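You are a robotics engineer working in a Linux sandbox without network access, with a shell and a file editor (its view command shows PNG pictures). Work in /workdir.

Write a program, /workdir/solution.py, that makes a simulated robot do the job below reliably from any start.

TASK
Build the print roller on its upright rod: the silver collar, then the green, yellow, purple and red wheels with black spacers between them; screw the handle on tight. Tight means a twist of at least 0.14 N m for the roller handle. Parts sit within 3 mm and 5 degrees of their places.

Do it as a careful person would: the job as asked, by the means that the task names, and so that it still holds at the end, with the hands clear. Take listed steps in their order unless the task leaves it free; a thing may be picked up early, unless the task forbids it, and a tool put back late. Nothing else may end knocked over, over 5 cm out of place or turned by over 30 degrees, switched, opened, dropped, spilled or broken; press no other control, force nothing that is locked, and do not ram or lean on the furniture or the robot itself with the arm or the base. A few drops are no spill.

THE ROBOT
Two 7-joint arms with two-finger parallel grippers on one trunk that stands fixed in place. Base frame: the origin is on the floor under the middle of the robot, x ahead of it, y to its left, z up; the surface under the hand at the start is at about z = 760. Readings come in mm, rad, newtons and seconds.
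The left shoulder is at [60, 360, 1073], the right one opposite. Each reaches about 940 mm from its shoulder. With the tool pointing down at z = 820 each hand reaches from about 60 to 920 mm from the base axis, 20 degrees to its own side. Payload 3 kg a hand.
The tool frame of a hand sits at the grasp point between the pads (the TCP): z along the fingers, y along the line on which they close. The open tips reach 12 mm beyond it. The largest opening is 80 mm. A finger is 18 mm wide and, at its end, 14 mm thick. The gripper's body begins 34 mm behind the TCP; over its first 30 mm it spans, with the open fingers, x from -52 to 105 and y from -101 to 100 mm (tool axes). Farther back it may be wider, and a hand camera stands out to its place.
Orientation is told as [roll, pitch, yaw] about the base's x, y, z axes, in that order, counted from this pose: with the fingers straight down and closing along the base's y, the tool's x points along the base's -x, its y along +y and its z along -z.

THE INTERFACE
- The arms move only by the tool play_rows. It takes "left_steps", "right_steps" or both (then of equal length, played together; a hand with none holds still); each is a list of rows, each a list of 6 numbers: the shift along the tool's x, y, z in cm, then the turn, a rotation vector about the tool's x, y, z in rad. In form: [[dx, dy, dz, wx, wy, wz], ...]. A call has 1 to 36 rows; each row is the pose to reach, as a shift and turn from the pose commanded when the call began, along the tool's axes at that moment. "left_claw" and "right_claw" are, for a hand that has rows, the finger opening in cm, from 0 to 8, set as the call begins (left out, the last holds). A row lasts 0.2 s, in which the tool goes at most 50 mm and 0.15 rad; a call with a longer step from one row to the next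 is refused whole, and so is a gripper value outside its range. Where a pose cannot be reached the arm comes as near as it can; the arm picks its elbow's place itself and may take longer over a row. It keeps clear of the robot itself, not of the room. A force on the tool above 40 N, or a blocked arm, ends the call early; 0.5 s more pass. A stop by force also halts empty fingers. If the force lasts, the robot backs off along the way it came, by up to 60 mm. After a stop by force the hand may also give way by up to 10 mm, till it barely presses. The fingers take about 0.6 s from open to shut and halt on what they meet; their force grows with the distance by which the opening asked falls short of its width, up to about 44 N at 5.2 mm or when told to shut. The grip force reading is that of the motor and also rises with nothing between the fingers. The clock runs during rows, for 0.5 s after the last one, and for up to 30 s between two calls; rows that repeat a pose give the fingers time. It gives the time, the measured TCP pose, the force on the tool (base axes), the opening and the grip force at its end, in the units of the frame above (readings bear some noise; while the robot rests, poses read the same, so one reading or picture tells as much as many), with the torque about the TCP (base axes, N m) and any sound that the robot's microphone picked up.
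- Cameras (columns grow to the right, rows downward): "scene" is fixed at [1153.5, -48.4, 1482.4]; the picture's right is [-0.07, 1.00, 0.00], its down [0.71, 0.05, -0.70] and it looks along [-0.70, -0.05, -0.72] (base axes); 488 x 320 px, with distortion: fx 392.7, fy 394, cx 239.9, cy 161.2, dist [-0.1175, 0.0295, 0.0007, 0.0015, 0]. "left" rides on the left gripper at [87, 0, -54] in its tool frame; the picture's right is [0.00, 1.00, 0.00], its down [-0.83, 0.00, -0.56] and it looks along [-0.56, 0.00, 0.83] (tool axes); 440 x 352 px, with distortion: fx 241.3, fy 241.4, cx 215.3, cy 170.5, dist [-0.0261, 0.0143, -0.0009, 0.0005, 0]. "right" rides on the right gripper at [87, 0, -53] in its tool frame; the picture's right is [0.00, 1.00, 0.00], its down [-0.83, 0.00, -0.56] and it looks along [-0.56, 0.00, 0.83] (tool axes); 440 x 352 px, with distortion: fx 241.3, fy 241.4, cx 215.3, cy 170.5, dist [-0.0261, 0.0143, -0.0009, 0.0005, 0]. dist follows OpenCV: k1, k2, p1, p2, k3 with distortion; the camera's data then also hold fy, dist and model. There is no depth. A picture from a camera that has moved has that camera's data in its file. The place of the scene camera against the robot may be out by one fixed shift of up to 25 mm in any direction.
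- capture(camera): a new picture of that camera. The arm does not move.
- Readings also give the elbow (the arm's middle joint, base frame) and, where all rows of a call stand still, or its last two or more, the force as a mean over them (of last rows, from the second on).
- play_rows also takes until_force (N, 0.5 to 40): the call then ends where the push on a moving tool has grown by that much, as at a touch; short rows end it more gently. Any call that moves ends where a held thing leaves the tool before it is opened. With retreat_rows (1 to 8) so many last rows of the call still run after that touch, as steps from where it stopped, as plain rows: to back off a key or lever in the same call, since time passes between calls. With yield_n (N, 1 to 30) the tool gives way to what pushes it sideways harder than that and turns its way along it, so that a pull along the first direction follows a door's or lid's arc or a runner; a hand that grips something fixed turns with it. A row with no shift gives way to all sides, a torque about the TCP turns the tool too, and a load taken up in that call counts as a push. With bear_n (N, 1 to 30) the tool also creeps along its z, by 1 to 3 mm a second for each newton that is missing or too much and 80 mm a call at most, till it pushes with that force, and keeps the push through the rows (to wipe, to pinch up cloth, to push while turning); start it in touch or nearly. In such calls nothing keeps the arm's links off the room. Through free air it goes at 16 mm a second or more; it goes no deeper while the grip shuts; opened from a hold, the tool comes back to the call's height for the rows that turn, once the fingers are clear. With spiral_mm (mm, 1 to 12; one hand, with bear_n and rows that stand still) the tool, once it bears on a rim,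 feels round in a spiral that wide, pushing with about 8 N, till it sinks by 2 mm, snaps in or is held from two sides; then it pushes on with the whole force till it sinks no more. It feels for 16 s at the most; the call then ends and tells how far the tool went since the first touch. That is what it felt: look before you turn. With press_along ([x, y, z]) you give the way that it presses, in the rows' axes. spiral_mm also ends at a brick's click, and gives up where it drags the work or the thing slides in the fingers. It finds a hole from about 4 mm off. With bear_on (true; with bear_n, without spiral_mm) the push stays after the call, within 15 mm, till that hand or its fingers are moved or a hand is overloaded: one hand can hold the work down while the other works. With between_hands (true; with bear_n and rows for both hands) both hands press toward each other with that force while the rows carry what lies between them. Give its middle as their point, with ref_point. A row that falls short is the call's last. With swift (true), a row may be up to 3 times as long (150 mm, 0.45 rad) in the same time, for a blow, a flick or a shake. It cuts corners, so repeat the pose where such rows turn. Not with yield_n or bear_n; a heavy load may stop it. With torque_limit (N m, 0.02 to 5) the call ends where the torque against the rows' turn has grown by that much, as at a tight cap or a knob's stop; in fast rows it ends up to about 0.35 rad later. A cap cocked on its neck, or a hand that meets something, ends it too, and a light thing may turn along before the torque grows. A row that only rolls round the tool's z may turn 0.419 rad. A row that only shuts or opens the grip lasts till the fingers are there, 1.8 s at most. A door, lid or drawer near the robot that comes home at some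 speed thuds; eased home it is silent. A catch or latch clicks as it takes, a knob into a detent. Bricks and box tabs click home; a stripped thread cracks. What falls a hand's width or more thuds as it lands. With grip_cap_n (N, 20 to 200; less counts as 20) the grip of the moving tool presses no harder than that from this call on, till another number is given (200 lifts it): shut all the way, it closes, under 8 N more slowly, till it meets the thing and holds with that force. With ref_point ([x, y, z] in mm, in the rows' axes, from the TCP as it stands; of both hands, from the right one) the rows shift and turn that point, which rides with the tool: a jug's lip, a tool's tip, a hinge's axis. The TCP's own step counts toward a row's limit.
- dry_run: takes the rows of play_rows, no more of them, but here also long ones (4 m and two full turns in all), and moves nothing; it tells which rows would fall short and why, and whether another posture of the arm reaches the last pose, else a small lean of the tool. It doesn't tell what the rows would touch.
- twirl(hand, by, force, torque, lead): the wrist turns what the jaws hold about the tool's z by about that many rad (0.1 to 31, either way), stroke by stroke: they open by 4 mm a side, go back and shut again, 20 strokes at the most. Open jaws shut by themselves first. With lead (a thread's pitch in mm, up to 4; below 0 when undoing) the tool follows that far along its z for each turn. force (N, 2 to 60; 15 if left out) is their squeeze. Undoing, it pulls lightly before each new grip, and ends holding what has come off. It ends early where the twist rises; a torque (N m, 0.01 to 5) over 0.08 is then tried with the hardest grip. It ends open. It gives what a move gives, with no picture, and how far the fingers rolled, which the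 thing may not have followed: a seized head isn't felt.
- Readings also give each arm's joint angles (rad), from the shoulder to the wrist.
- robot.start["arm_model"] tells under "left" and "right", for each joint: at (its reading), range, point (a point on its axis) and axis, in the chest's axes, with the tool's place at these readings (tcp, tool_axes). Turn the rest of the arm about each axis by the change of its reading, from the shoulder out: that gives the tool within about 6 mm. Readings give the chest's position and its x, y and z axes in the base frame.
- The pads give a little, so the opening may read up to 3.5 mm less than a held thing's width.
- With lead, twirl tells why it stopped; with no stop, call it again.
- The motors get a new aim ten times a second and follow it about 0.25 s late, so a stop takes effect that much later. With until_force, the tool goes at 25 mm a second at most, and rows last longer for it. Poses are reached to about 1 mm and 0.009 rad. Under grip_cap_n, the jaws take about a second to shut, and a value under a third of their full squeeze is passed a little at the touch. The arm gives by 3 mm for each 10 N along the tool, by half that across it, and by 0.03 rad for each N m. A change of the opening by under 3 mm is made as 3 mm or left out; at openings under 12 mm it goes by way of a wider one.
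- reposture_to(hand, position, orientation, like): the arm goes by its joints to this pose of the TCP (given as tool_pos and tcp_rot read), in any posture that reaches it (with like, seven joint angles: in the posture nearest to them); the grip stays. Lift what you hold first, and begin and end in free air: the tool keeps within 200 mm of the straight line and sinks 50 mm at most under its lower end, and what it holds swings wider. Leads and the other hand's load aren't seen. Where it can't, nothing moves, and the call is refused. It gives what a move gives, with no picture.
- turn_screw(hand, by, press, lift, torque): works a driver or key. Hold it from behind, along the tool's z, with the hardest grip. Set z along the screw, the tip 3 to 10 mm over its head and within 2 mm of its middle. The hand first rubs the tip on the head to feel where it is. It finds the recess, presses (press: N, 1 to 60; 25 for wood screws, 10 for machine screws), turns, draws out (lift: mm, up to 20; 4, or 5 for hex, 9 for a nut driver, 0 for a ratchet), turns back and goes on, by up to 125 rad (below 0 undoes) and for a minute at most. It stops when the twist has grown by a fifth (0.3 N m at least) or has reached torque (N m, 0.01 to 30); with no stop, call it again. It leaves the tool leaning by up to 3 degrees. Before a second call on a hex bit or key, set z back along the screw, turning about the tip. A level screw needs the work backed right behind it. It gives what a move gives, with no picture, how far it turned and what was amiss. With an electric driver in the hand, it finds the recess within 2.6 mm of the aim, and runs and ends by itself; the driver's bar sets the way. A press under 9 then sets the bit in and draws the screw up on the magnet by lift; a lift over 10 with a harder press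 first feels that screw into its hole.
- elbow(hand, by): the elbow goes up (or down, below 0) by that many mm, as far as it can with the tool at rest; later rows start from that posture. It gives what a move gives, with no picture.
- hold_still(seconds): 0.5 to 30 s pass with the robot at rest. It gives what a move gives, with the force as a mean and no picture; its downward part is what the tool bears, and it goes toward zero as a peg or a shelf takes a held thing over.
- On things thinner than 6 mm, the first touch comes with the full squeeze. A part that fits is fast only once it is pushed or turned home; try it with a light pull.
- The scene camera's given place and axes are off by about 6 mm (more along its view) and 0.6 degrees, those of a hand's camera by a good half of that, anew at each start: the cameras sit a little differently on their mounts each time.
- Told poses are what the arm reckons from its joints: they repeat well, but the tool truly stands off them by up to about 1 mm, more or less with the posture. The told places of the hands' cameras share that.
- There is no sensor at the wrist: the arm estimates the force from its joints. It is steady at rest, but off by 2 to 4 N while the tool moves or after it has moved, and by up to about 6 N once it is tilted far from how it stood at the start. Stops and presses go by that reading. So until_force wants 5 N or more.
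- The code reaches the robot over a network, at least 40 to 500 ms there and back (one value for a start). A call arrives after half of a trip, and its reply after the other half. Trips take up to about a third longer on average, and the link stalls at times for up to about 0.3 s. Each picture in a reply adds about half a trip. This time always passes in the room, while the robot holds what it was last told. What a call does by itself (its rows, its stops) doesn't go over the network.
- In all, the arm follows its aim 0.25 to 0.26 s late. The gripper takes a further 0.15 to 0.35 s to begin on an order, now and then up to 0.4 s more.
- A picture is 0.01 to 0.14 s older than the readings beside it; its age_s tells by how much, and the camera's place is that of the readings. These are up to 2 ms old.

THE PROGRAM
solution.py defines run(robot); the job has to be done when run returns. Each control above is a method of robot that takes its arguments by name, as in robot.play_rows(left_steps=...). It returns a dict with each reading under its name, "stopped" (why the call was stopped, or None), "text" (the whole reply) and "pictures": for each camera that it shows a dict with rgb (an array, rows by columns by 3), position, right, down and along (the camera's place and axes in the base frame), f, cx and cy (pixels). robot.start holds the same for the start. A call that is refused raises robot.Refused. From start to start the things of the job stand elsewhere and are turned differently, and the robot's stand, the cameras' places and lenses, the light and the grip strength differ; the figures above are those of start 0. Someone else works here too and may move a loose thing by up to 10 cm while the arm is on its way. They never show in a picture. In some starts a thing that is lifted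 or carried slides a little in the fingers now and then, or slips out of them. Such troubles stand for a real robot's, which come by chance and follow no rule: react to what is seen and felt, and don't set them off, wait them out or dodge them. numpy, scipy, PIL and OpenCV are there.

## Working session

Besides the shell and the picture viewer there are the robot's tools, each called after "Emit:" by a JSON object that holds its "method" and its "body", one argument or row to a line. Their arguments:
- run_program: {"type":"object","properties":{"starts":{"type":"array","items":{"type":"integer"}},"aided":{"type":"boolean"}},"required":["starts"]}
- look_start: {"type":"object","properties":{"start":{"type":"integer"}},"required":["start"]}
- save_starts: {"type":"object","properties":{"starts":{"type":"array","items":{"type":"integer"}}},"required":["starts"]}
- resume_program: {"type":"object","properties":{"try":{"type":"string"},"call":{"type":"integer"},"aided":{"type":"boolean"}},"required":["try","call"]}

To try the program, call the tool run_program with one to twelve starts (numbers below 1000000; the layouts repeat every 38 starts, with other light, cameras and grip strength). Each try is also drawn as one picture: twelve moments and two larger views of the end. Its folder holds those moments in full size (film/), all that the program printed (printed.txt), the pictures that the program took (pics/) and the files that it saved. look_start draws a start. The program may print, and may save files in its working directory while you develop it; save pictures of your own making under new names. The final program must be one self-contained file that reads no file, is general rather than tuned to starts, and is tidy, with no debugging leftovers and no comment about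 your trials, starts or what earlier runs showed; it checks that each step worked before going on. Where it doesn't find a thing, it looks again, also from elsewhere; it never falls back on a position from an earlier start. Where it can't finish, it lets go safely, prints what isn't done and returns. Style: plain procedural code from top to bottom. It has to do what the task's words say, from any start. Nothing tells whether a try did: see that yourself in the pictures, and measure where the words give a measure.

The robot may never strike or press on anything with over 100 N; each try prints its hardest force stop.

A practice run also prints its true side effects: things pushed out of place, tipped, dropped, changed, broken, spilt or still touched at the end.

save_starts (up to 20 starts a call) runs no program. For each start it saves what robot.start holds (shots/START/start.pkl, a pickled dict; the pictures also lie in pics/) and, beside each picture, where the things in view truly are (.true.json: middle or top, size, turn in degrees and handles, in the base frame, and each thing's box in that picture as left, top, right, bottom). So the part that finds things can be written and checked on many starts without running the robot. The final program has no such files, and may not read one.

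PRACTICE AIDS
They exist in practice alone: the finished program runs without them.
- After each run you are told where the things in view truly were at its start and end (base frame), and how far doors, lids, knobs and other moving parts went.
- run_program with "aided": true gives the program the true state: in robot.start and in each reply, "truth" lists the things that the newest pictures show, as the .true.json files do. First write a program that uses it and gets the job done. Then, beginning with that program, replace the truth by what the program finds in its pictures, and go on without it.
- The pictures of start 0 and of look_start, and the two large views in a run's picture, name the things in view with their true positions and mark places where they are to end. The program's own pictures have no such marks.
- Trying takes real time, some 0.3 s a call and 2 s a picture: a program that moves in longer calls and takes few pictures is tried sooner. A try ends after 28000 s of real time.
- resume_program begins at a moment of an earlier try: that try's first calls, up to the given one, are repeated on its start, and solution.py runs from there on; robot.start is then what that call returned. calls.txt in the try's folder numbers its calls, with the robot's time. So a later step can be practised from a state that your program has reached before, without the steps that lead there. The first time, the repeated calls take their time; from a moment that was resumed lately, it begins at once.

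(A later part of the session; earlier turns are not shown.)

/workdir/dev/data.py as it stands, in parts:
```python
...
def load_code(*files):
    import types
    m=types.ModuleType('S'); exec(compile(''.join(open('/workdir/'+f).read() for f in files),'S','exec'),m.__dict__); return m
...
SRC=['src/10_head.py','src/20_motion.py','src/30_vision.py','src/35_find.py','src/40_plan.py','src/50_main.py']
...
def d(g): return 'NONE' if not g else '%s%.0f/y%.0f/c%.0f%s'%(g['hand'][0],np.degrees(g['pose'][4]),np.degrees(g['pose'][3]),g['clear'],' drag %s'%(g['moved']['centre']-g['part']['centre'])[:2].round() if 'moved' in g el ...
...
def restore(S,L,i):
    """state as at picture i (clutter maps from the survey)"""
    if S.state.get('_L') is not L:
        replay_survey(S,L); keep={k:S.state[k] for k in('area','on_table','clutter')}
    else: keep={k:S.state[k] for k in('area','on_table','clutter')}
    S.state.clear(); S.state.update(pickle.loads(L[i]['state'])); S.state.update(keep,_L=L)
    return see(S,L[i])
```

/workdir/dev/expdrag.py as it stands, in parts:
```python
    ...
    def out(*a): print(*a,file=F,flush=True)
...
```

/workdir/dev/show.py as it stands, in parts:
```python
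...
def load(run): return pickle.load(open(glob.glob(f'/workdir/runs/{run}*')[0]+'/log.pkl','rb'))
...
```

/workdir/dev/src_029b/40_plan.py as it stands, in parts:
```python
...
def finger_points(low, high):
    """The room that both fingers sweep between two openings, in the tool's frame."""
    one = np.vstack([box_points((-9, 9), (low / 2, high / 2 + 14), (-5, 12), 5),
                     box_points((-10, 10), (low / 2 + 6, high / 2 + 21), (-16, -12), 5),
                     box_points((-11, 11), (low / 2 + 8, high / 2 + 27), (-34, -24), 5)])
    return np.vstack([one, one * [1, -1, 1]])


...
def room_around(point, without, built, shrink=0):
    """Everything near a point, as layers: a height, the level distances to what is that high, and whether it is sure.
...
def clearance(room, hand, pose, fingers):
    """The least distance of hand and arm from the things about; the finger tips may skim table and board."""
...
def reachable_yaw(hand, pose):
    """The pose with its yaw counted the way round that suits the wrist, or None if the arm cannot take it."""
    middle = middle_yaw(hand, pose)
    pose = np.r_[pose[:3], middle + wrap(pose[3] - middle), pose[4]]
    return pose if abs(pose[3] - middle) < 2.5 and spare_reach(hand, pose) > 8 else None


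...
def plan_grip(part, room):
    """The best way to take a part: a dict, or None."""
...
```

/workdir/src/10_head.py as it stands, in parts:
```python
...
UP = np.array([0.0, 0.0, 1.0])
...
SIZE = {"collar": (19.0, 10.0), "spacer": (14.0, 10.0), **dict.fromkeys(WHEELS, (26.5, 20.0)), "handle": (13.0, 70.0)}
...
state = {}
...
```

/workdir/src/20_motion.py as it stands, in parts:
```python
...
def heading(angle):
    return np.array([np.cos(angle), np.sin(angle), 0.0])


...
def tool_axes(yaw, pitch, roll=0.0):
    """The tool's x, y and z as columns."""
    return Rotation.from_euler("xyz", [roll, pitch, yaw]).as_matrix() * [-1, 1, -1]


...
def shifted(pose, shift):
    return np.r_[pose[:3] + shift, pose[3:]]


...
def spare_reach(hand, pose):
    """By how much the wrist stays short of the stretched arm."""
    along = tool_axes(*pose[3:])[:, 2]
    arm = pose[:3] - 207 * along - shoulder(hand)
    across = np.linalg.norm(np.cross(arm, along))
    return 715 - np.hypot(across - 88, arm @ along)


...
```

Emit:
{"method": "run_program", "body": {
  "starts": [2,6,17,25,40,44,55,63,78,82,93,101],
  "aided": true
}}

```text
start 2: the program crashed; ended at 291 s after 135 calls; force stops 1, the hardest at 40 N; side effects: none; picture: runs/034_start2/film.png
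truly, at the start (base frame, mm): collar middle [702.0, -245.0, 774.0], turned 116.0 degrees; print wheel middle [795.0, -250.0, 779.0], turned -90.0 degrees; spacer ring middle [660.0, 173.0, 774.0], turned 72.0 degrees; print wheel middle [801.0, 199.0, 779.0], turned -107.0 degrees; spacer ring middle [684.0, -118.0, 774.0], turned 31.0 degrees; print wheel middle [795.0, -160.0, 779.0], turned -90.0 degrees; spacer ring middle [724.0, 221.0, 774.0], turned 88.0 degrees; print wheel middle [797.0, 51.0, 779.0], turned -13.0 degrees; roller handle middle [665.0, -172.0, 784.0], turned 62.0 degrees; roller rod middle [795.0, -50.0, 870.0], turned -90.0 degrees; roller work board middle [725.0, -50.0, 782.0], turned -90.0 degrees
truly, at the end (base frame, mm): 
truly, parts that move: pen drawer slides from 0 (shut) to 320 (open) mm: 0 at the start, 0 to 0 on the way, 0 at the end
Traceback (most recent call last):
  File "solution.py", line 1466, in run
    c,tilt=truth(at)
           ~~~~~^^^^
  File "solution.py", line 1452, in truth
    t=min(T,key=lambda t:np.linalg.norm(np.array(t['centre'])[:2]-near[:2]))
ValueError: min() iterable argument is empty

start 6: the program crashed; ended at 180 s after 81 calls; force stops 0; side effects: none; picture: runs/034_start6/film.png
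truly, at the start (base frame, mm): collar middle [570.0, -294.0, 774.0], turned 127.0 degrees; print wheel middle [695.0, -300.0, 779.0], turned -90.0 degrees; spacer ring middle [551.0, 113.0, 774.0], turned -26.0 degrees; print wheel middle [679.0, 151.0, 779.0], turned -104.0 degrees; spacer ring middle [586.0, -163.0, 774.0], turned 141.0 degrees; print wheel middle [677.0, -214.0, 779.0], turned -35.0 degrees; spacer ring middle [610.0, 89.0, 774.0], turned 83.0 degrees; print wheel middle [674.0, 10.0, 779.0], turned -94.0 degrees; roller handle middle [598.0, -30.0, 784.0], turned 50.0 degrees; bottle cap middle [820.0, 100.0, 766.0], turned -90.0 degrees; roller rod middle [695.0, -100.0, 870.0], turned -90.0 degrees; blank drawing sheet middle [845.0, 285.0, 760.0], its own corners [[764.0, 384.0, 760.0], [779.0, 175.0, 760.0], [926.0, 185.0, 760.0], [912.0, 395.0, 760.0]], 100% lying open; paint jar lid middle [890.0, 115.0, 765.0], turned -70.0 degrees; roller work board middle [625.0, -100.0, 782.0], turned -90.0 degrees
truly, at the end (base frame, mm): 
Traceback (most recent call last):
  File "solution.py", line 1490, in run
    c2,t2=truth(c+shift)
          ~~~~~^^^^^^^^^
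  File "solution.py", line 1452, in truth
    t=min(T,key=lambda t:np.linalg.norm(np.array(t['centre'])[:2]-near[:2]))
ValueError: min() iterable argument is empty

start 17: the program crashed; ended at 150 s after 64 calls; force stops 0; side effects: roller spacer1 on the floor; picture: runs/034_start17/film.png
truly, at the start (base frame, mm): collar middle [728.0, -88.0, 774.0], turned 10.0 degrees; print wheel middle [795.0, -100.0, 779.0], turned -90.0 degrees; spacer ring middle [648.0, 125.0, 774.0], turned -164.0 degrees; print wheel middle [800.0, 335.0, 779.0], turned 169.0 degrees; spacer ring middle [740.0, 273.0, 774.0], turned -108.0 degrees; print wheel middle [804.0, -19.0, 779.0], turned -56.0 degrees; spacer ring middle [637.0, 48.0, 774.0], turned -159.0 degrees; print wheel middle [797.0, 203.0, 779.0], turned 100.0 degrees; roller handle middle [723.0, -187.0, 781.0], turned -56.0 degrees; roller rod middle [795.0, 100.0, 870.0], turned -90.0 degrees; roller work board middle [725.0, 100.0, 782.0], turned -90.0 degrees
truly, at the end (base frame, mm): collar middle [728.0, -88.0, 774.0], turned 10.0 degrees; print wheel middle [795.0, -100.0, 779.0], turned -90.0 degrees; spacer ring middle [648.0, 125.0, 774.0], turned -164.0 degrees; print wheel middle [800.0, 335.0, 779.0], turned 169.0 degrees; spacer ring middle [-92.0, 364.0, 5.0], turned -39.0 degrees; print wheel middle [804.0, -19.0, 779.0], turned -56.0 degrees; spacer ring middle [637.0, 48.0, 774.0], turned -159.0 degrees; print wheel middle [797.0, 203.0, 779.0], turned 100.0 degrees; roller handle middle [723.0, -187.0, 780.0], turned -56.0 degrees; roller work board middle [725.0, 100.0, 782.0], turned -90.0 degrees; roller rod middle [795.0, 100.0, 870.0], turned -90.0 degrees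; bottle cap middle [920.0, 300.0, 766.0], turned -90.0 degrees; blank drawing sheet middle [945.0, 485.0, 760.0], its own corners [[864.0, 584.0, 760.0], [879.0, 375.0, 760.0], [1026.0, 385.0, 760.0], [1012.0, 595.0, 760.0]], 100% lying open; paint jar lid middle [990.0, 315.0, 765.0], turned -70.0 degrees
Traceback (most recent call last):
  File "solution.py", line 1504, in run
    slide(hand,40*UP); out('vision'); h,held=take('spacer',c)
                                             ~~~~^^^^^^^^^^^^
  File "solution.py", line 1166, in take
    plan = hover_over(kind, near)
  File "solution.py", line 1140, in hover_over
    plan = choose_plan(kind, near)
  File "solution.py", line 1094, in choose_plan
    raise Stuck(f"there is no room to grip the {name_of(kind)}")
<run_path>.Stuck: there is no room to grip the spacer

start 25: the program crashed; ended at 408 s after 222 calls; force stops 1, the hardest at 40 N; side effects: none; picture: runs/034_start25/film.png
truly, at the start (base frame, mm): collar middle [701.0, -240.0, 774.0], turned 58.0 degrees; print wheel middle [777.0, -239.0, 779.0], turned -40.0 degrees; spacer ring middle [666.0, 228.0, 774.0], turned 175.0 degrees; print wheel middle [790.0, 150.0, 779.0], turned -90.0 degrees; spacer ring middle [736.0, -20.0, 774.0], turned 36.0 degrees; print wheel middle [811.0, -140.0, 779.0], turned -117.0 degrees; spacer ring middle [609.0, 51.0, 774.0], turned 86.0 degrees; print wheel middle [785.0, 60.0, 779.0], turned -90.0 degrees; roller handle middle [645.0, -131.0, 784.0], turned -173.0 degrees; roller rod middle [795.0, -50.0, 870.0], turned -90.0 degrees; roller work board middle [725.0, -50.0, 782.0], turned -90.0 degrees; wide flat paintbrush middle [913.0, -170.0, 794.0], turned 65.0 degrees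; mixing cup middle [932.0, -136.0, 775.0], turned -90.0 degrees
truly, at the end (base frame, mm): 
truly, parts that move: pen drawer slides from 0 (shut) to 320 (open) mm: 0 at the start, 0 to 0 on the way, 0 at the end
Traceback (most recent call last):
  File "solution.py", line 1466, in run
    c,tilt=truth(at)
           ~~~~~^^^^
  File "solution.py", line 1452, in truth
    t=min(T,key=lambda t:np.linalg.norm(np.array(t['centre'])[:2]-near[:2]))
ValueError: min() iterable argument is empty

start 40: the program crashed; ended at 330 s after 162 calls; force stops 1, the hardest at 40 N; side effects: roller spacer0 on the floor; picture: runs/034_start40/film.png
truly, at the start (base frame, mm): collar middle [702.0, -245.0, 774.0], turned 116.0 degrees; print wheel middle [795.0, -250.0, 779.0], turned -90.0 degrees; spacer ring middle [660.0, 173.0, 774.0], turned 72.0 degrees; print wheel middle [801.0, 199.0, 779.0], turned -107.0 degrees; spacer ring middle [684.0, -118.0, 774.0], turned 31.0 degrees; print wheel middle [795.0, -160.0, 779.0], turned -90.0 degrees; spacer ring middle [724.0, 221.0, 774.0], turned 88.0 degrees; print wheel middle [797.0, 51.0, 779.0], turned -13.0 degrees; roller handle middle [665.0, -172.0, 784.0], turned 62.0 degrees
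truly, at the end (base frame, mm): collar middle [702.0, -245.0, 774.0], turned 116.0 degrees; print wheel middle [795.0, -250.0, 779.0], turned -90.0 degrees; spacer ring middle [395.0, -259.0, 5.0], turned -172.0 degrees; print wheel middle [801.0, 199.0, 779.0], turned -107.0 degrees; spacer ring middle [684.0, -118.0, 774.0], turned 31.0 degrees; print wheel middle [795.0, -160.0, 779.0], turned -90.0 degrees; spacer ring middle [724.0, 221.0, 774.0], turned 88.0 degrees; print wheel middle [797.0, 51.0, 779.0], turned -13.0 degrees; roller handle middle [661.0, -170.0, 784.0], turned 138.0 degrees; roller work board middle [725.0, -50.0, 782.0], turned -90.0 degrees; roller rod middle [795.0, -50.0, 870.0], turned -90.0 degrees; bottle cap middle [920.0, 150.0, 766.0], turned -90.0 degrees; wide flat paintbrush middle [913.0, -170.0, 794.0], turned 65.0 degrees; violet paint jar middle [955.0, -67.0, 779.0], turned -98.0 degrees; mixing cup middle [932.0, -136.0, 775.0], turned -90.0 degrees; grass painting middle [961.0, -51.0, 760.0], its own corners [[887.0, 53.0, 760.0], [890.0, -158.0, 760.0], [1038.0, -155.0, 760.0], [1037.0, 55.0, 760.0]], 100% lying open
truly, parts that move: pen drawer slides from 0 (shut) to 320 (open) mm: 0 at the start, 0 to 0 on the way, 0 at the end
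Traceback (most recent call last):
  File "solution.py", line 1504, in run
    slide(hand,40*UP); out('vision'); h,held=take('spacer',c)
                                             ~~~~^^^^^^^^^^^^
  File "solution.py", line 1166, in take
    plan = hover_over(kind, near)
  File "solution.py", line 1140, in hover_over
    plan = choose_plan(kind, near)
  File "solution.py", line 1094, in choose_plan
    raise Stuck(f"there is no room to grip the {name_of(kind)}")
<run_path>.Stuck: there is no room to grip the spacer

start 44: the program ran to its end; ended at 466 s after 237 calls; force stops 1, the hardest at 40 N; side effects: none; picture: runs/034_start44/film.png
truly, at the start (base frame, mm): collar middle [570.0, -294.0, 774.0], turned 127.0 degrees; print wheel middle [695.0, -300.0, 779.0], turned -90.0 degrees; spacer ring middle [551.0, 113.0, 774.0], turned -26.0 degrees; print wheel middle [679.0, 151.0, 779.0], turned -104.0 degrees; spacer ring middle [586.0, -163.0, 774.0], turned 141.0 degrees; print wheel middle [677.0, -214.0, 779.0], turned -35.0 degrees; spacer ring middle [610.0, 89.0, 774.0], turned 83.0 degrees; print wheel middle [674.0, 10.0, 779.0], turned -94.0 degrees; roller handle middle [598.0, -30.0, 784.0], turned 50.0 degrees; roller rod middle [695.0, -100.0, 870.0], turned -90.0 degrees; bottle cap middle [820.0, 100.0, 766.0], turned -90.0 degrees; roller work board middle [625.0, -100.0, 782.0], turned -90.0 degrees
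truly, at the end (base frame, mm): collar middle [570.0, -294.0, 774.0], turned 127.0 degrees; print wheel middle [695.0, -300.0, 779.0], turned -90.0 degrees; spacer ring middle [551.0, 113.0, 774.0], turned -26.0 degrees; print wheel middle [679.0, 151.0, 779.0], turned -103.0 degrees; spacer ring middle [557.0, -171.0, 774.0], turned 52.0 degrees; print wheel middle [677.0, -214.0, 779.0], turned -35.0 degrees; spacer ring middle [610.0, 89.0, 774.0], turned 84.0 degrees; print wheel middle [674.0, 10.0, 779.0], turned -94.0 degrees; roller handle middle [601.0, -32.0, 784.0], turned -25.0 degrees; roller work board middle [625.0, -100.0, 782.0], turned -90.0 degrees; roller rod middle [695.0, -100.0, 870.0], turned -90.0 degrees; wide flat paintbrush middle [813.0, -220.0, 794.0], turned 65.0 degrees; mixing cup middle [832.0, -186.0, 775.0], turned -90.0 degrees; violet paint jar middle [855.0, -117.0, 779.0], turned -98.0 degrees; grass painting middle [861.0, -101.0, 760.0], its own corners [[787.0, 3.0, 760.0], [790.0, -208.0, 760.0], [938.0, -205.0, 760.0], [937.0, 5.0, 760.0]], 100% lying open; bottle cap middle [820.0, 100.0, 766.0], turned -90.0 degrees
truly, parts that move: spare paint drawer slides from 0 (shut) to 320 (open) mm: 0 at the start, 0 to 0 on the way, 0 at the end

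start 55: the program ran to its end; ended at 474 s after 255 calls; force stops 1, the hardest at 40 N; side effects: none; picture: runs/034_start55/film.png
truly, at the start (base frame, mm): collar middle [728.0, -88.0, 774.0], turned 10.0 degrees; print wheel middle [795.0, -100.0, 779.0], turned -90.0 degrees; spacer ring middle [648.0, 125.0, 774.0], turned -164.0 degrees; print wheel middle [800.0, 335.0, 779.0], turned 169.0 degrees; spacer ring middle [740.0, 273.0, 774.0], turned -108.0 degrees; print wheel middle [804.0, -19.0, 779.0], turned -56.0 degrees; spacer ring middle [637.0, 48.0, 774.0], turned -159.0 degrees; print wheel middle [797.0, 203.0, 779.0], turned 100.0 degrees; roller handle middle [723.0, -187.0, 781.0], turned -56.0 degrees; roller rod middle [795.0, 100.0, 870.0], turned -90.0 degrees; roller work board middle [725.0, 100.0, 782.0], turned -90.0 degrees; bottle cap middle [920.0, 300.0, 766.0], turned -90.0 degrees
truly, at the end (base frame, mm): collar middle [728.0, -88.0, 774.0], turned 10.0 degrees; print wheel middle [795.0, -100.0, 779.0], turned -90.0 degrees; spacer ring middle [649.0, 125.0, 774.0], turned -164.0 degrees; print wheel middle [801.0, 335.0, 779.0], turned 169.0 degrees; spacer ring middle [656.0, 270.0, 774.0], turned -127.0 degrees; print wheel middle [804.0, -19.0, 779.0], turned -56.0 degrees; spacer ring middle [637.0, 48.0, 774.0], turned -159.0 degrees; print wheel middle [798.0, 203.0, 779.0], turned 100.0 degrees; roller handle middle [723.0, -187.0, 780.0], turned -56.0 degrees; roller work board middle [725.0, 100.0, 782.0], turned -90.0 degrees; roller rod middle [795.0, 100.0, 870.0], turned -90.0 degrees; bottle cap middle [920.0, 300.0, 766.0], turned -90.0 degrees; paint jar lid middle [990.0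, 315.0, 765.0], turned -70.0 degrees; violet paint jar middle [955.0, 83.0, 779.0], turned -98.0 degrees; grass painting middle [961.0, 99.0, 760.0], its own corners [[887.0, 203.0, 760.0], [890.0, -8.0, 760.0], [1038.0, -5.0, 760.0], [1037.0, 205.0, 760.0]], 100% lying open; blank drawing sheet middle [945.0, 485.0, 760.0], its own corners [[864.0, 584.0, 760.0], [879.0, 375.0, 760.0], [1026.0, 385.0, 760.0], [1012.0, 595.0, 760.0]], 100% lying open
truly, parts that move: pen drawer slides from 0 (shut) to 320 (open) mm: 0 at the start, 0 to 0 on the way, 0 at the end

start 63: the program crashed; ended at 176 s after 69 calls; force stops 1, the hardest at 114 N; side effects: roller spacer0 on the floor; picture: runs/034_start63/film.png
truly, at the start (base frame, mm): collar middle [701.0, -240.0, 774.0], turned 58.0 degrees; print wheel middle [777.0, -239.0, 779.0], turned -40.0 degrees; spacer ring middle [666.0, 228.0, 774.0], turned 175.0 degrees; print wheel middle [790.0, 150.0, 779.0], turned -90.0 degrees; spacer ring middle [736.0, -20.0, 774.0], turned 36.0 degrees; print wheel middle [811.0, -140.0, 779.0], turned -117.0 degrees; spacer ring middle [609.0, 51.0, 774.0], turned 86.0 degrees; print wheel middle [785.0, 60.0, 779.0], turned -90.0 degrees; roller handle middle [645.0, -131.0, 784.0], turned -173.0 degrees; roller rod middle [795.0, -50.0, 870.0], turned -90.0 degrees; roller work board middle [725.0, -50.0, 782.0], turned -90.0 degrees
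truly, at the end (base frame, mm): collar middle [701.0, -240.0, 774.0], turned 58.0 degrees; print wheel middle [777.0, -239.0, 779.0], turned -40.0 degrees; print wheel middle [790.0, 150.0, 779.0], turned -90.0 degrees; spacer ring middle [736.0, -20.0, 774.0], turned 36.0 degrees; print wheel middle [811.0, -140.0, 779.0], turned -117.0 degrees; spacer ring middle [602.0, 39.0, 771.0], turned 95.0 degrees; print wheel middle [785.0, 60.0, 779.0], turned -90.0 degrees; roller handle middle [644.0, -127.0, 784.0], turned 109.0 degrees; roller work board middle [725.0, -50.0, 782.0], turned -90.0 degrees; roller rod middle [795.0, -50.0, 870.0], turned -90.0 degrees; bottle cap middle [920.0, 150.0, 766.0], turned -90.0 degrees; wide flat paintbrush middle [913.0, -170.0, 794.0], turned 65.0 degrees; violet paint jar middle [955.0, -67.0, 779.0], turned -98.0 degrees; mixing cup middle [932.0, -136.0, 775.0], turned -90.0 degrees; grass painting middle [961.0, -50.0, 760.0], its own corners [[887.0, 53.0, 760.0], [890.0, -158.0, 760.0], [1038.0, -154.0, 760.0], [1037.0, 55.0, 760.0]], 100% lying open
truly, parts that move: pen drawer slides from 0 (shut) to 320 (open) mm: 0 at the start, 0 to 0 on the way, 0 at the end
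Traceback (most recent call last):
  File "solution.py", line 1504, in run
    slide(hand,40*UP); out('vision'); h,held=take('spacer',c)
                                             ~~~~^^^^^^^^^^^^
  File "solution.py", line 1166, in take
    plan = hover_over(kind, near)
  File "solution.py", line 1140, in hover_over
    plan = choose_plan(kind, near)
  File "solution.py", line 1094, in choose_plan
    raise Stuck(f"there is no room to grip the {name_of(kind)}")
<run_path>.Stuck: there is no room to grip the spacer

start 78: the program ran to its end; ended at 657 s after 346 calls; force stops 1, the hardest at 40 N; side effects: roller spacer0 on the floor; picture: runs/034_start78/film.png
truly, at the start (base frame, mm): collar middle [702.0, -245.0, 774.0], turned 116.0 degrees; print wheel middle [795.0, -250.0, 779.0], turned -90.0 degrees; spacer ring middle [660.0, 173.0, 774.0], turned 72.0 degrees; print wheel middle [801.0, 199.0, 779.0], turned -107.0 degrees; spacer ring middle [684.0, -118.0, 774.0], turned 31.0 degrees; print wheel middle [795.0, -160.0, 779.0], turned -90.0 degrees; spacer ring middle [724.0, 221.0, 774.0], turned 88.0 degrees; print wheel middle [797.0, 51.0, 779.0], turned -13.0 degrees; roller handle middle [665.0, -172.0, 784.0], turned 62.0 degrees
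truly, at the end (base frame, mm): collar middle [704.0, -246.0, 774.0], turned 116.0 degrees; print wheel middle [796.0, -251.0, 779.0], turned -90.0 degrees; print wheel middle [804.0, 198.0, 779.0], turned -107.0 degrees; spacer ring middle [686.0, -119.0, 774.0], turned 31.0 degrees; print wheel middle [797.0, -161.0, 779.0], turned -90.0 degrees; spacer ring middle [659.0, 140.0, 774.0], turned 78.0 degrees; print wheel middle [799.0, 50.0, 779.0], turned -13.0 degrees; roller handle middle [669.0, -174.0, 784.0], turned -6.0 degrees; roller work board middle [728.0, -51.0, 782.0], turned -90.0 degrees; roller rod middle [798.0, -51.0, 870.0], turned -90.0 degrees; bottle cap middle [920.0, 150.0, 766.0], turned -90.0 degrees; blank drawing sheet middle [945.0, 335.0, 760.0], its own corners [[864.0, 434.0, 760.0], [879.0, 225.0, 760.0], [1026.0, 235.0, 760.0], [1012.0, 445.0, 760.0]], 100% lying open; grass painting middle [961.0, -51.0, 760.0], its own corners [[887.0, 53.0, 760.0], [890.0, -158.0, 760.0], [1038.0, -155.0, 760.0], [1037.0, 55.0, 760.0]], 100% lying open; mixing cup middle [932.0, -136.0, 775.0], turned -90.0 degrees; wide flat paintbrush middle [913.0, -170.0, 794.0], turned 65.0 degrees
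truly, parts that move: pen drawer slides from 0 (shut) to 320 (open) mm: 0 at the start, 0 to 0 on the way, 0 at the end

start 82: the program ran to its end; ended at 182 s after 77 calls; force stops 0; side effects: roller spacer0 is still touched; picture: runs/034_start82/film.png
truly, at the start (base frame, mm): collar middle [570.0, -294.0, 774.0], turned 127.0 degrees; print wheel middle [695.0, -300.0, 779.0], turned -90.0 degrees; spacer ring middle [551.0, 113.0, 774.0], turned -26.0 degrees; print wheel middle [679.0, 151.0, 779.0], turned -104.0 degrees; spacer ring middle [586.0, -163.0, 774.0], turned 141.0 degrees; print wheel middle [677.0, -214.0, 779.0], turned -35.0 degrees; spacer ring middle [610.0, 89.0, 774.0], turned 83.0 degrees; print wheel middle [674.0, 10.0, 779.0], turned -94.0 degrees; roller handle middle [598.0, -30.0, 784.0], turned 50.0 degrees; roller rod middle [695.0, -100.0, 870.0], turned -90.0 degrees; wide flat paintbrush middle [813.0, -220.0, 794.0], turned 65.0 degrees; roller work board middle [625.0, -100.0, 782.0], turned -90.0 degrees; bottle cap middle [820.0, 100.0, 766.0], turned -90.0 degrees
truly, at the end (base frame, mm): collar middle [570.0, -294.0, 774.0], turned 127.0 degrees; print wheel middle [695.0, -300.0, 779.0], turned -90.0 degrees; spacer ring middle [488.0, 23.0, 814.0], turned -66.0 degrees; print wheel middle [679.0, 151.0, 779.0], turned -104.0 degrees; spacer ring middle [586.0, -163.0, 774.0], turned 141.0 degrees; print wheel middle [677.0, -214.0, 779.0], turned -35.0 degrees; spacer ring middle [610.0, 89.0, 774.0], turned 83.0 degrees; print wheel middle [674.0, 10.0, 779.0], turned -94.0 degrees; roller handle middle [595.0, -27.0, 784.0], turned 125.0 degrees; roller work board middle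 [625.0, -100.0, 782.0], turned -90.0 degrees; roller rod middle [695.0, -100.0, 870.0], turned -90.0 degrees; bottle cap middle [820.0, 100.0, 766.0], turned -90.0 degrees; violet paint jar middle [855.0, -117.0, 779.0], turned -98.0 degrees; grass painting middle [861.0, -101.0, 760.0], its own corners [[787.0, 3.0, 760.0], [790.0, -208.0, 760.0], [938.0, -205.0, 760.0], [937.0, 5.0, 760.0]], 100% lying open; wide flat paintbrush middle [813.0, -220.0, 794.0], turned 65.0 degrees; mixing cup middle [832.0, -186.0, 775.0], turned -90.0 degrees
truly, parts that move: pen drawer slides from 0 (shut) to 320 (open) mm: 0 at the start, 0 to 0 on the way, 0 at the end

start 93: the program crashed; ended at 503 s after 203 calls; force stops 0; side effects: roller spacer0 on the floor; roller spacer1 on the floor; roller spacer2 on the floor; picture: runs/034_start93/film.png
truly, at the start (base frame, mm): collar middle [728.0, -88.0, 774.0], turned 10.0 degrees; print wheel middle [795.0, -100.0, 779.0], turned -90.0 degrees; spacer ring middle [648.0, 125.0, 774.0], turned -164.0 degrees; print wheel middle [800.0, 335.0, 779.0], turned 169.0 degrees; spacer ring middle [740.0, 273.0, 774.0], turned -108.0 degrees; print wheel middle [804.0, -19.0, 779.0], turned -56.0 degrees; spacer ring middle [637.0, 48.0, 774.0], turned -159.0 degrees; print wheel middle [797.0, 203.0, 779.0], turned 100.0 degrees; roller handle middle [723.0, -187.0, 781.0], turned -56.0 degrees; roller rod middle [795.0, 100.0, 870.0], turned -90.0 degrees; roller work board middle [725.0, 100.0, 782.0], turned -90.0 degrees
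truly, at the end (base frame, mm): collar middle [728.0, -88.0, 774.0], turned 10.0 degrees; print wheel middle [795.0, -100.0, 779.0], turned -90.0 degrees; print wheel middle [800.0, 335.0, 779.0], turned 169.0 degrees; print wheel middle [804.0, -19.0, 779.0], turned -56.0 degrees; print wheel middle [797.0, 203.0, 779.0], turned 100.0 degrees; roller handle middle [723.0, -187.0, 780.0], turned -56.0 degrees
truly, parts that move: pen drawer slides from 0 (shut) to 320 (open) mm: 0 at the start, 0 to 0 on the way, 0 at the end
Traceback (most recent call last):
  File "solution.py", line 1504, in run
    slide(hand,40*UP); out('vision'); h,held=take('spacer',c)
                                             ~~~~^^^^^^^^^^^^
  File "solution.py", line 1166, in take
    plan = hover_over(kind, near)
  File "solution.py", line 1160, in hover_over
    raise Stuck(f"no hand could get over the {name_of(kind)}")
<run_path>.Stuck: no hand could get over the spacer

start 101: the program crashed; ended at 633 s after 336 calls; force stops 2, the hardest at 40 N; side effects: roller spacer0 on the floor; picture: runs/034_start101/film.png
truly, at the start (base frame, mm): collar middle [701.0, -240.0, 774.0], turned 58.0 degrees; print wheel middle [777.0, -239.0, 779.0], turned -40.0 degrees; spacer ring middle [666.0, 228.0, 774.0], turned 175.0 degrees; print wheel middle [790.0, 150.0, 779.0], turned -90.0 degrees; spacer ring middle [736.0, -20.0, 774.0], turned 36.0 degrees; print wheel middle [811.0, -140.0, 779.0], turned -117.0 degrees; spacer ring middle [609.0, 51.0, 774.0], turned 86.0 degrees; print wheel middle [785.0, 60.0, 779.0], turned -90.0 degrees; roller handle middle [645.0, -131.0, 784.0], turned -173.0 degrees; roller rod middle [795.0, -50.0, 870.0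], turned -90.0 degrees; roller work board middle [725.0, -50.0, 782.0], turned -90.0 degrees
truly, at the end (base frame, mm): collar middle [701.0, -240.0, 774.0], turned 58.0 degrees; print wheel middle [777.0, -239.0, 779.0], turned -41.0 degrees; spacer ring middle [605.0, 627.0, 5.0], turned 158.0 degrees; print wheel middle [792.0, 150.0, 779.0], turned -90.0 degrees; spacer ring middle [737.0, -20.0, 774.0], turned 35.0 degrees; print wheel middle [812.0, -140.0, 779.0], turned -117.0 degrees; spacer ring middle [610.0, 51.0, 774.0], turned 86.0 degrees; print wheel middle [786.0, 60.0, 779.0], turned -90.0 degrees; roller handle middle [646.0, -135.0, 784.0], turned -98.0 degrees; roller work board middle [726.0, -50.0, 782.0], turned -90.0 degrees; roller rod middle [796.0, -50.0, 870.0], turned -90.0 degrees; pen drawer middle [804.0, 330.0, 656.0], slid to 0.0 (shut 0.0, open 320.0); bottle cap middle [920.0, 150.0, 766.0], turned -90.0 degrees; blank drawing sheet middle [945.0, 335.0, 760.0], its own corners [[864.0, 434.0, 760.0], [879.0, 225.0, 760.0], [1026.0, 235.0, 760.0], [1012.0, 445.0, 760.0]], 100% lying open
truly, parts that move: pen drawer slides from 0 (shut) to 320 (open) mm: 0 at the start, 0 to 0 on the way, 0 at the end
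Traceback (most recent call last):
  File "solution.py", line 1504, in run
    slide(hand,40*UP); out('vision'); h,held=take('spacer',c)
                                             ~~~~^^^^^^^^^^^^
  File "solution.py", line 1166, in take
    plan = hover_over(kind, near)
  File "solution.py", line 1140, in hover_over
    plan = choose_plan(kind, near)
  File "solution.py", line 1094, in choose_plan
    raise Stuck(f"there is no room to grip the {name_of(kind)}")
<run_path>.Stuck: there is no room to grip the spacer
```

```bash
cd /workdir; python3 - <<'E'
import glob,json
R=[]
for f in sorted(glob.glob('runs/034_start*/exp.txt')):
    for l in open(f):
        if l.startswith('{'): R.append(json.loads(l))
R.sort(key=lambda r:(abs(r['way']),r['pitch'],r['out']))
print(len(R))
for r in R: print('w%4d p%d o%d s%2d f%d l%d t%3d %-9s n%d'%tuple(r[k] for k in('way','pitch','out','side','force','low','tilt','res','n')),[int(v) for v in r['went'][:2]],r['tilt2'])
E
```

```text
71
w   0 p12 o14 s 1 f8 l0 t 22 SPIKE40   n1 [-5, 14] 0
w   0 p12 o14 s 1 f8 l0 t 28 ok        n3 [-12, 41] 0
w   0 p12 o14 s 1 f8 l0 t 22 ok        n3 [-14, 43] 0
w   0 p12 o14 s 1 f8 l0 t 30 SPIKE40   n0 [-1, 5] 26
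w   0 p12 o14 s-1 f5 l0 t  0 SPIKE114  n1 [-7, -12] 32
w   0 p12 o14 s 1 f5 l8 t 24 slipped   n2 [1, 9] 25
w   0 p12 o14 s 1 f8 l0 t 26 SPIKE40   n1 [-2, 20] 22
w   0 p12 o14 s 1 f5 l0 t 27 ok        n3 [-9, 31] 0
w   0 p30 o14 s 1 f8 l0 t 24 slipped   n3 [2, 16] 26
w   0 p30 o14 s-1 f8 l0 t 23 slipped   n3 [-6, -11] 0
w   0 p30 o14 s-1 f8 l0 t 23 slipped   n3 [-5, -7] 0
w   0 p30 o14 s 1 f8 l0 t 22 ok        n3 [-14, 47] 0
w   0 p30 o60 s 1 f5 l0 t 21 slipped   n1 [-2, 9] 0
w   0 p30 o60 s 1 f5 l0 t 26 slipped   n1 [-1, 0] 24
w  25 p12 o14 s-1 f5 l0 t 21 SPIKE40   n1 [-2, -8] 0
w  25 p12 o14 s 1 f5 l0 t 22 slipped   n3 [-3, -1] 0
w  25 p12 o14 s-1 f8 l0 t 30 SPIKE40   n1 [-1, -12] 25
w  25 p12 o14 s-1 f8 l0 t 28 slipped   n3 [-5, -20] 21
w -25 p12 o14 s-1 f5 l0 t 23 slipped   n3 [-9, -18] 90
w -25 p12 o14 s-1 f5 l8 t  0 ok        n3 [97, -196] 0
w -25 p12 o14 s-1 f8 l0 t 31 SPIKE40   n0 [1, 8] 32
w  25 p12 o14 s-1 f5 l0 t 28 ok        n3 [-10, -34] 0
w -25 p12 o14 s 1 f5 l8 t 23 slipped   n2 [1, 2] 24
w  25 p12 o60 s 1 f8 l0 t 29 ok        n1 [-15, 7] 90
w  25 p12 o60 s 1 f8 l0 t 22 ok        n1 [13, -99] 0
w  25 p12 o60 s 1 f8 l0 t 29 ok        n1 [-7, 28] 90
w -25 p12 o60 s 1 f5 l8 t 31 slipped   n1 [-2, -4] 26
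w  25 p12 o60 s-1 f8 l0 t 32 slipped   n1 [-13, -7] 90
w  25 p30 o14 s 1 f5 l0 t 24 slipped   n3 [-4, 17] 90
w -25 p30 o14 s 1 f5 l0 t 22 ok        n3 [-11, 44] 0
w -25 p30 o14 s-1 f8 l0 t 25 slipped   n2 [-6, -15] 90
w -25 p30 o60 s-1 f5 l0 t 27 ok        n1 [-6, 0] 0
w  65 p12 o14 s-1 f5 l0 t 31 slipped   n2 [-3, -3] 24
w  65 p12 o14 s 1 f5 l0 t 27 ok        n3 [-10, 11] 0
w -65 p12 o14 s-1 f8 l0 t 32 slipped   n2 [-4, -9] 24
w  65 p12 o14 s 1 f5 l0 t 31 slipped   n3 [-4, 7] 23
w -65 p12 o60 s 1 f5 l0 t 23 ok        n1 [-14, 9] 90
w -65 p30 o14 s 1 f8 l0 t 22 slipped   n2 [-3, -6] 0
w -65 p30 o14 s 1 f5 l0 t 28 slipped   n3 [-9, 9] 0
w -65 p30 o14 s 1 f8 l0 t 23 slipped   n2 [-7, -5] 0
w -65 p30 o60 s-1 f8 l0 t 30 ok        n1 [-15, -8] 90
w -90 p12 o14 s-1 f5 l0 t 22 ok        n3 [-11, -38] 0
w -90 p12 o14 s-1 f5 l0 t 30 ok        n3 [-11, -39] 0
w -90 p12 o14 s 1 f5 l0 t 29 slipped   n3 [-8, 16] 90
w -90 p12 o60 s-1 f5 l0 t 31 ok        n1 [-5, -1] 24
w -90 p12 o60 s-1 f5 l0 t 26 ok        n1 [-6, -1] 20
w -90 p12 o60 s 1 f5 l0 t 29 ok        n1 [-11, 16] 90
w -90 p30 o14 s-1 f5 l0 t 27 ok        n3 [-8, -37] 0
w  90 p30 o60 s 1 f5 l0 t 30 ok        n1 [-6, -2] 22
w -90 p30 o60 s-1 f5 l0 t  0 ok        n1 [-21, -12] 0
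w-115 p12 o14 s 1 f5 l0 t 22 slipped   n3 [-11, 17] 90
w-115 p12 o14 s 1 f8 l0 t 26 slipped   n2 [-14, 13] 90
w-115 p12 o60 s-1 f8 l0 t 22 ok        n1 [-10, -9] 0
w-115 p12 o60 s 1 f5 l0 t 25 ok        n1 [-1, 0] 25
w-115 p30 o14 s-1 f5 l0 t 29 SPIKE40   n1 [-6, -22] 0
w-115 p30 o14 s-1 f5 l0 t 25 slipped   n2 [-2, -12] 0
w-115 p30 o60 s-1 f5 l0 t 29 ok        n1 [-9, -5] 0
w 155 p12 o14 s 1 f5 l0 t 25 ok        n3 [-12, 33] 0
w-155 p12 o14 s 1 f5 l8 t 27 slipped   n2 [-9, 4] 0
w 155 p12 o60 s-1 f5 l0 t 26 ok        n1 [-13, -5] 0
w 155 p30 o14 s-1 f5 l0 t 29 slipped   n3 [-10, -4] 0
w 155 p30 o14 s 1 f5 l8 t 21 ok        n3 [-6, 29] 0
w-155 p30 o60 s-1 f5 l0 t 21 ok        n1 [-5, -4] 0
w 155 p30 o60 s-1 f5 l8 t 22 slipped   n1 [-3, -1] 0
w 180 p12 o14 s 1 f5 l8 t  0 SPIKE40   n0 [0, 0] 0
w 180 p12 o14 s 1 f5 l0 t 32 ok        n3 [-13, 27] 0
w 180 p12 o14 s-1 f8 l0 t 24 ok        n3 [-13, -32] 0
w 180 p12 o14 s-1 f8 l0 t 25 ok        n3 [-15, -27] 0
w 180 p12 o14 s-1 f5 l8 t 31 ok        n3 [-14, -6] 0
w 180 p30 o14 s 1 f8 l0 t 23 ok        n3 [-14, 44] 0
w 180 p30 o14 s 1 f5 l0 t 24 ok        n3 [51, -196] 0
```

```bash
cd /workdir && grep -h -m1 "^DRAG" runs/030_start47/dbg.txt runs/029_start52/dbg.txt runs/020_start22/dbg.txt runs/021_start22/dbg.txt runs/030_start95/dbg.txt | cut -c1-200; grep -h -m1 "^ROD" runs/030_start47/dbg.txt runs/029_start52/dbg.txt runs/020_start22/dbg.txt; grep -h "GRIP spacer.*tilt [1-9]" runs/029_start60/dbg.txt runs/023_start22/dbg.txt | cut -c1-160 | head -4; echo; cat runs/02[369]_start*/dbg.txt runs/030*/dbg.txt | grep -B3 "settle<pinch" | grep "^GRIP" | grep -v "handle\|tilt 0$" | awk '{print $2,$3,$7,$8,$10,$NF}' | sort | uniq | tr '\n' ';' | cut -c1-2500
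cat > dev/push.py <<'E'

PUSH_PITCHES = np.radians([45, 30, 20, 10, 0, -10, -20])
def push_poses(part, way, level):
    side, poses = np.cross(UP, way), []
    behind = np.r_[part["centre"][:2], level] - (SIZE[part["kind"]][0] + 3) * way
    for quarter in range(4):
        for pitch in PUSH_PITCHES:
            yaw = np.arctan2(way[1], way[0]) + quarter * np.pi / 2
            for opening, finger in [(0, finger_points(0, 0))] + [(80, one) for one in np.split(finger_points(80, 80), 2)]:
                points = finger @ tool_axes(yaw, pitch).T
                height = points[:, 2] - points[:, 2].min()
                tip = points[height < 6] @ side
                touch = way * (points[height < 28] @ way).max() + side * (tip.max() + tip.min()) / 2 + UP * points[:, 2].min()
                poses += [(np.r_[behind + aside * side - touch, yaw, pitch], opening, quarter, aside) for aside in (0, 4, -4, 8, -8)]
    return poses
E
cat > /tmp/t1.py <<'E'
import sys,time; sys.path.insert(0,'/workdir/dev')
from data import *
S=load_code(*SRC[:-1],'src/50_main.py','dev/push.py')
for run,st,late in(('030',47,0),('029',52,0),('029',60,0),('030',95,1)):
    L=pickle.load(open(f'/workdir/runs/{run}_start{st}/log.pkl','rb'))
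    i=31 if late else next(i for i,l in enumerate(L) if 'survey' not in l['tag'])
    restore(S,L,i); rod=S.state['rod']
    for p in S.state['parts']:
        if p['kind']=='spacer' and p['axis'][2]<0.99 and p['centre'][0]>rod[0]:
            room=S.room_around(p['centre'],p,S.state['built'])
            print(st,'rod',rod.round(),'part',p['centre'].round(),'grip',d(S.plan_grip(p,room)))
            for sgn in(1,-1):
                way=S.heading(S.state['board'][1]+sgn*np.pi/2); out=[]
                for pose,op,q,aside in S.push_poses(p,way,S.TABLE+2):
                    for h in S.SIDE:
                        P=S.reachable_yaw(h,pose)
                        if P is None: continue
                        f=S.finger_points(op,op); c=min(S.clearance(room,h,P,f),S.clearance(room,h,S.shifted(P,45*S.UP),f)); D=0
                        while D<90 and c>2:
                            Q=S.shifted(P,(D+10)*way); c2=S.clearance(room,h,Q,f)
                            if c2<=2 or S.spare_reach(h,Q)<8: break
                            D+=10; c=min(c,c2)
                        if D>=20: out.append((D,round(c,1),h[0],q,op,round(np.degrees(P[4])),aside))
                out.sort(key=lambda o:(-o[0],abs(o[-1]))); print('  way',sgn,len(out),[tuple(map(lambda v:v if isinstance(v,str) else float(v),o)) for o in out[:7]])
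E
python3 /tmp/t1.py
```

```text
DRAG to [736.8, 116.8, 765.0] spacer left [710.85, 43.82, 790.66, 1.19, 0.7] clear 3.4 score 0.82 [0.52, 0.0, 0.86] err [-2.2, -0.5, 0.4] tilt 31
DRAG to [805.6, 159.4, 765.0] spacer left [761.17, 96.96, 789.83, 1.33, 0.38] clear 4.7 score 0.70 [0.47, -0.04, 0.88] err [1.1, -0.2, -1.1] tilt 38
DRAG to [717.0, -97.7, 765.0] spacer right [708.53, -50.03, 790.99, -0.35, 0.38] clear 4.4 score 0.71 [0.66, -0.0, 0.75] err [2.3, -0.3, -0.3] tilt 41
DRAG to [494.2, -78.5, 784.1] handle right [498.69, -49.33, 813.72, 3.56, 0.7] clear 64.0 score 0.64 [0.75, -0.66, -0.05] err [-0.6, 1.0, 0.1] tilt 94
DRAG to [764.9, 67.5, 765.0] spacer left [762.72, 35.34, 790.39, 1.19, 0.52] clear 5.2 score 0.74 [0.47, -0.01, 0.88] err [-2.1, -1.5, 1.1] tilt 25
ROD True [645.7, 50.6, 972.0] err [0.7, 0.6, 0.0] tilt 0
ROD True [695.2, 49.2, 972.0] err [0.2, -0.8, 0.0] tilt 0
ROD True [644.7, 0.5, 972.0] err [-0.3, 0.5, 0.0] tilt 0
GRIP spacer right [697.03, -50.76, 784.82, -0.21, 0.42] clear 3.4 score 0.70 [0.64, 0.01, 0.77] err [1.0, 0.2, -0.3] tilt 41
GRIP spacer right [695.31, -50.09, 784.82, -0.21, 0.42] clear 3.3 score 0.75 [0.67, -0.02, 0.74] err [-0.7, 0.9, -0.2] tilt 41
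GRIP spacer right [695.9, -48.47, 784.82, -0.21, 0.42] clear 3.4 score 0.63 [0.58, 0.01, 0.82] err [-0.1, 2.5, -1.1] tilt 41
GRIP spacer right [697.84, -52.2, 784.82, -0.21, 0.42] clear 3.4 score 0.73 [0.64, 0.01, 0.77] err [1.8, -1.2, -0.3] tilt 41

spacer left -0.07, 0.0] 14.4 28;spacer left -1.19, -0.4] 9.9 180;spacer left -2.3, -0.4] 4.2 90;spacer left -3.0, 0.0] 1.9 25;spacer left -3.14, 0.52] 14.5 180;spacer left 0.07, 0.0] 14.4 28;spacer right -0.21, 0.42] 3.3 41;spacer right -0.21, 0.42] 3.4 41;spacer right 1.61, 0.0] 14.4 28;spacer right 2.72, 0.0] 14.4 90;spacer right 3.14, 0.26] 3.0 22;yellow left -1.61, 0.26] 14.4 15;yellow left -1.61, 0.26] 14.4 16;yellow left -1.75, 0.26] 14.4 16;
47 rod [646.  51. 972.] part [697.  48. 771.] grip NONE
  way 1 0 []
  way -1 0 []
52 rod [695.  49. 972.] part [748. 104. 771.] grip NONE
  way 1 0 []
  way -1 0 []
60 rod [645.  -0. 972.] part [697. -51. 773.] grip r24/y-12/c3
  way 1 0 []
  way -1 0 []
95 rod [695. -51. 972.] part [750.  42. 771.] grip l0/y-164/c3
  way 1 2 [(90.0, 4.2, 'l', 1.0, 80.0, 0.0, -8.0), (90.0, 4.2, 'l', 3.0, 80.0, 0.0, -8.0)]
  way -1 12 [(60.0, 2.0, 'l', 1.0, 80.0, 0.0, 8.0), (60.0, 2.0, 'l', 3.0, 80.0, 0.0, 8.0), (40.0, 3.9, 'l', 1.0, 80.0, 10.0, 8.0), (40.0, 2.6, 'l', 1.0, 80.0, -10.0, 8.0), (40.0, 2.6, 'l', 3.0, 80.0, 10.0, 8.0), (40.0, 3.9, 'l', 3.0, 80.0, -10.0, 8.0), (30.0, 3.0, 'l', 1.0, 80.0, -20.0, 4.0)]
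```

```bash
cd /workdir; ls; ls dev src; wc -l src/*.py; cat dev/build.sh
```

```text
dev
pics
runs
shots
solution.py
src
start0
dev:
aided_main.py
build.sh
cam.py
collect.py
data.py
det.py
exp42.py
exp_main.py
expdrag.py
kin.py
lib0.py
mont.py
pl.py
push.py
shim.py
show.py
src_018
src_020
src_023
src_026
src_029
src_029b
summ.py

src:
10_head.py
20_motion.py
30_vision.py
35_find.py
40_plan.py
50_main.py
   55 src/10_head.py
  178 src/20_motion.py
  144 src/30_vision.py
  320 src/35_find.py
  302 src/40_plan.py
  429 src/50_main.py
 1428 total
#!/bin/bash
cd /workdir; cat "$@" > solution.py; python3 -c "import solution"
```

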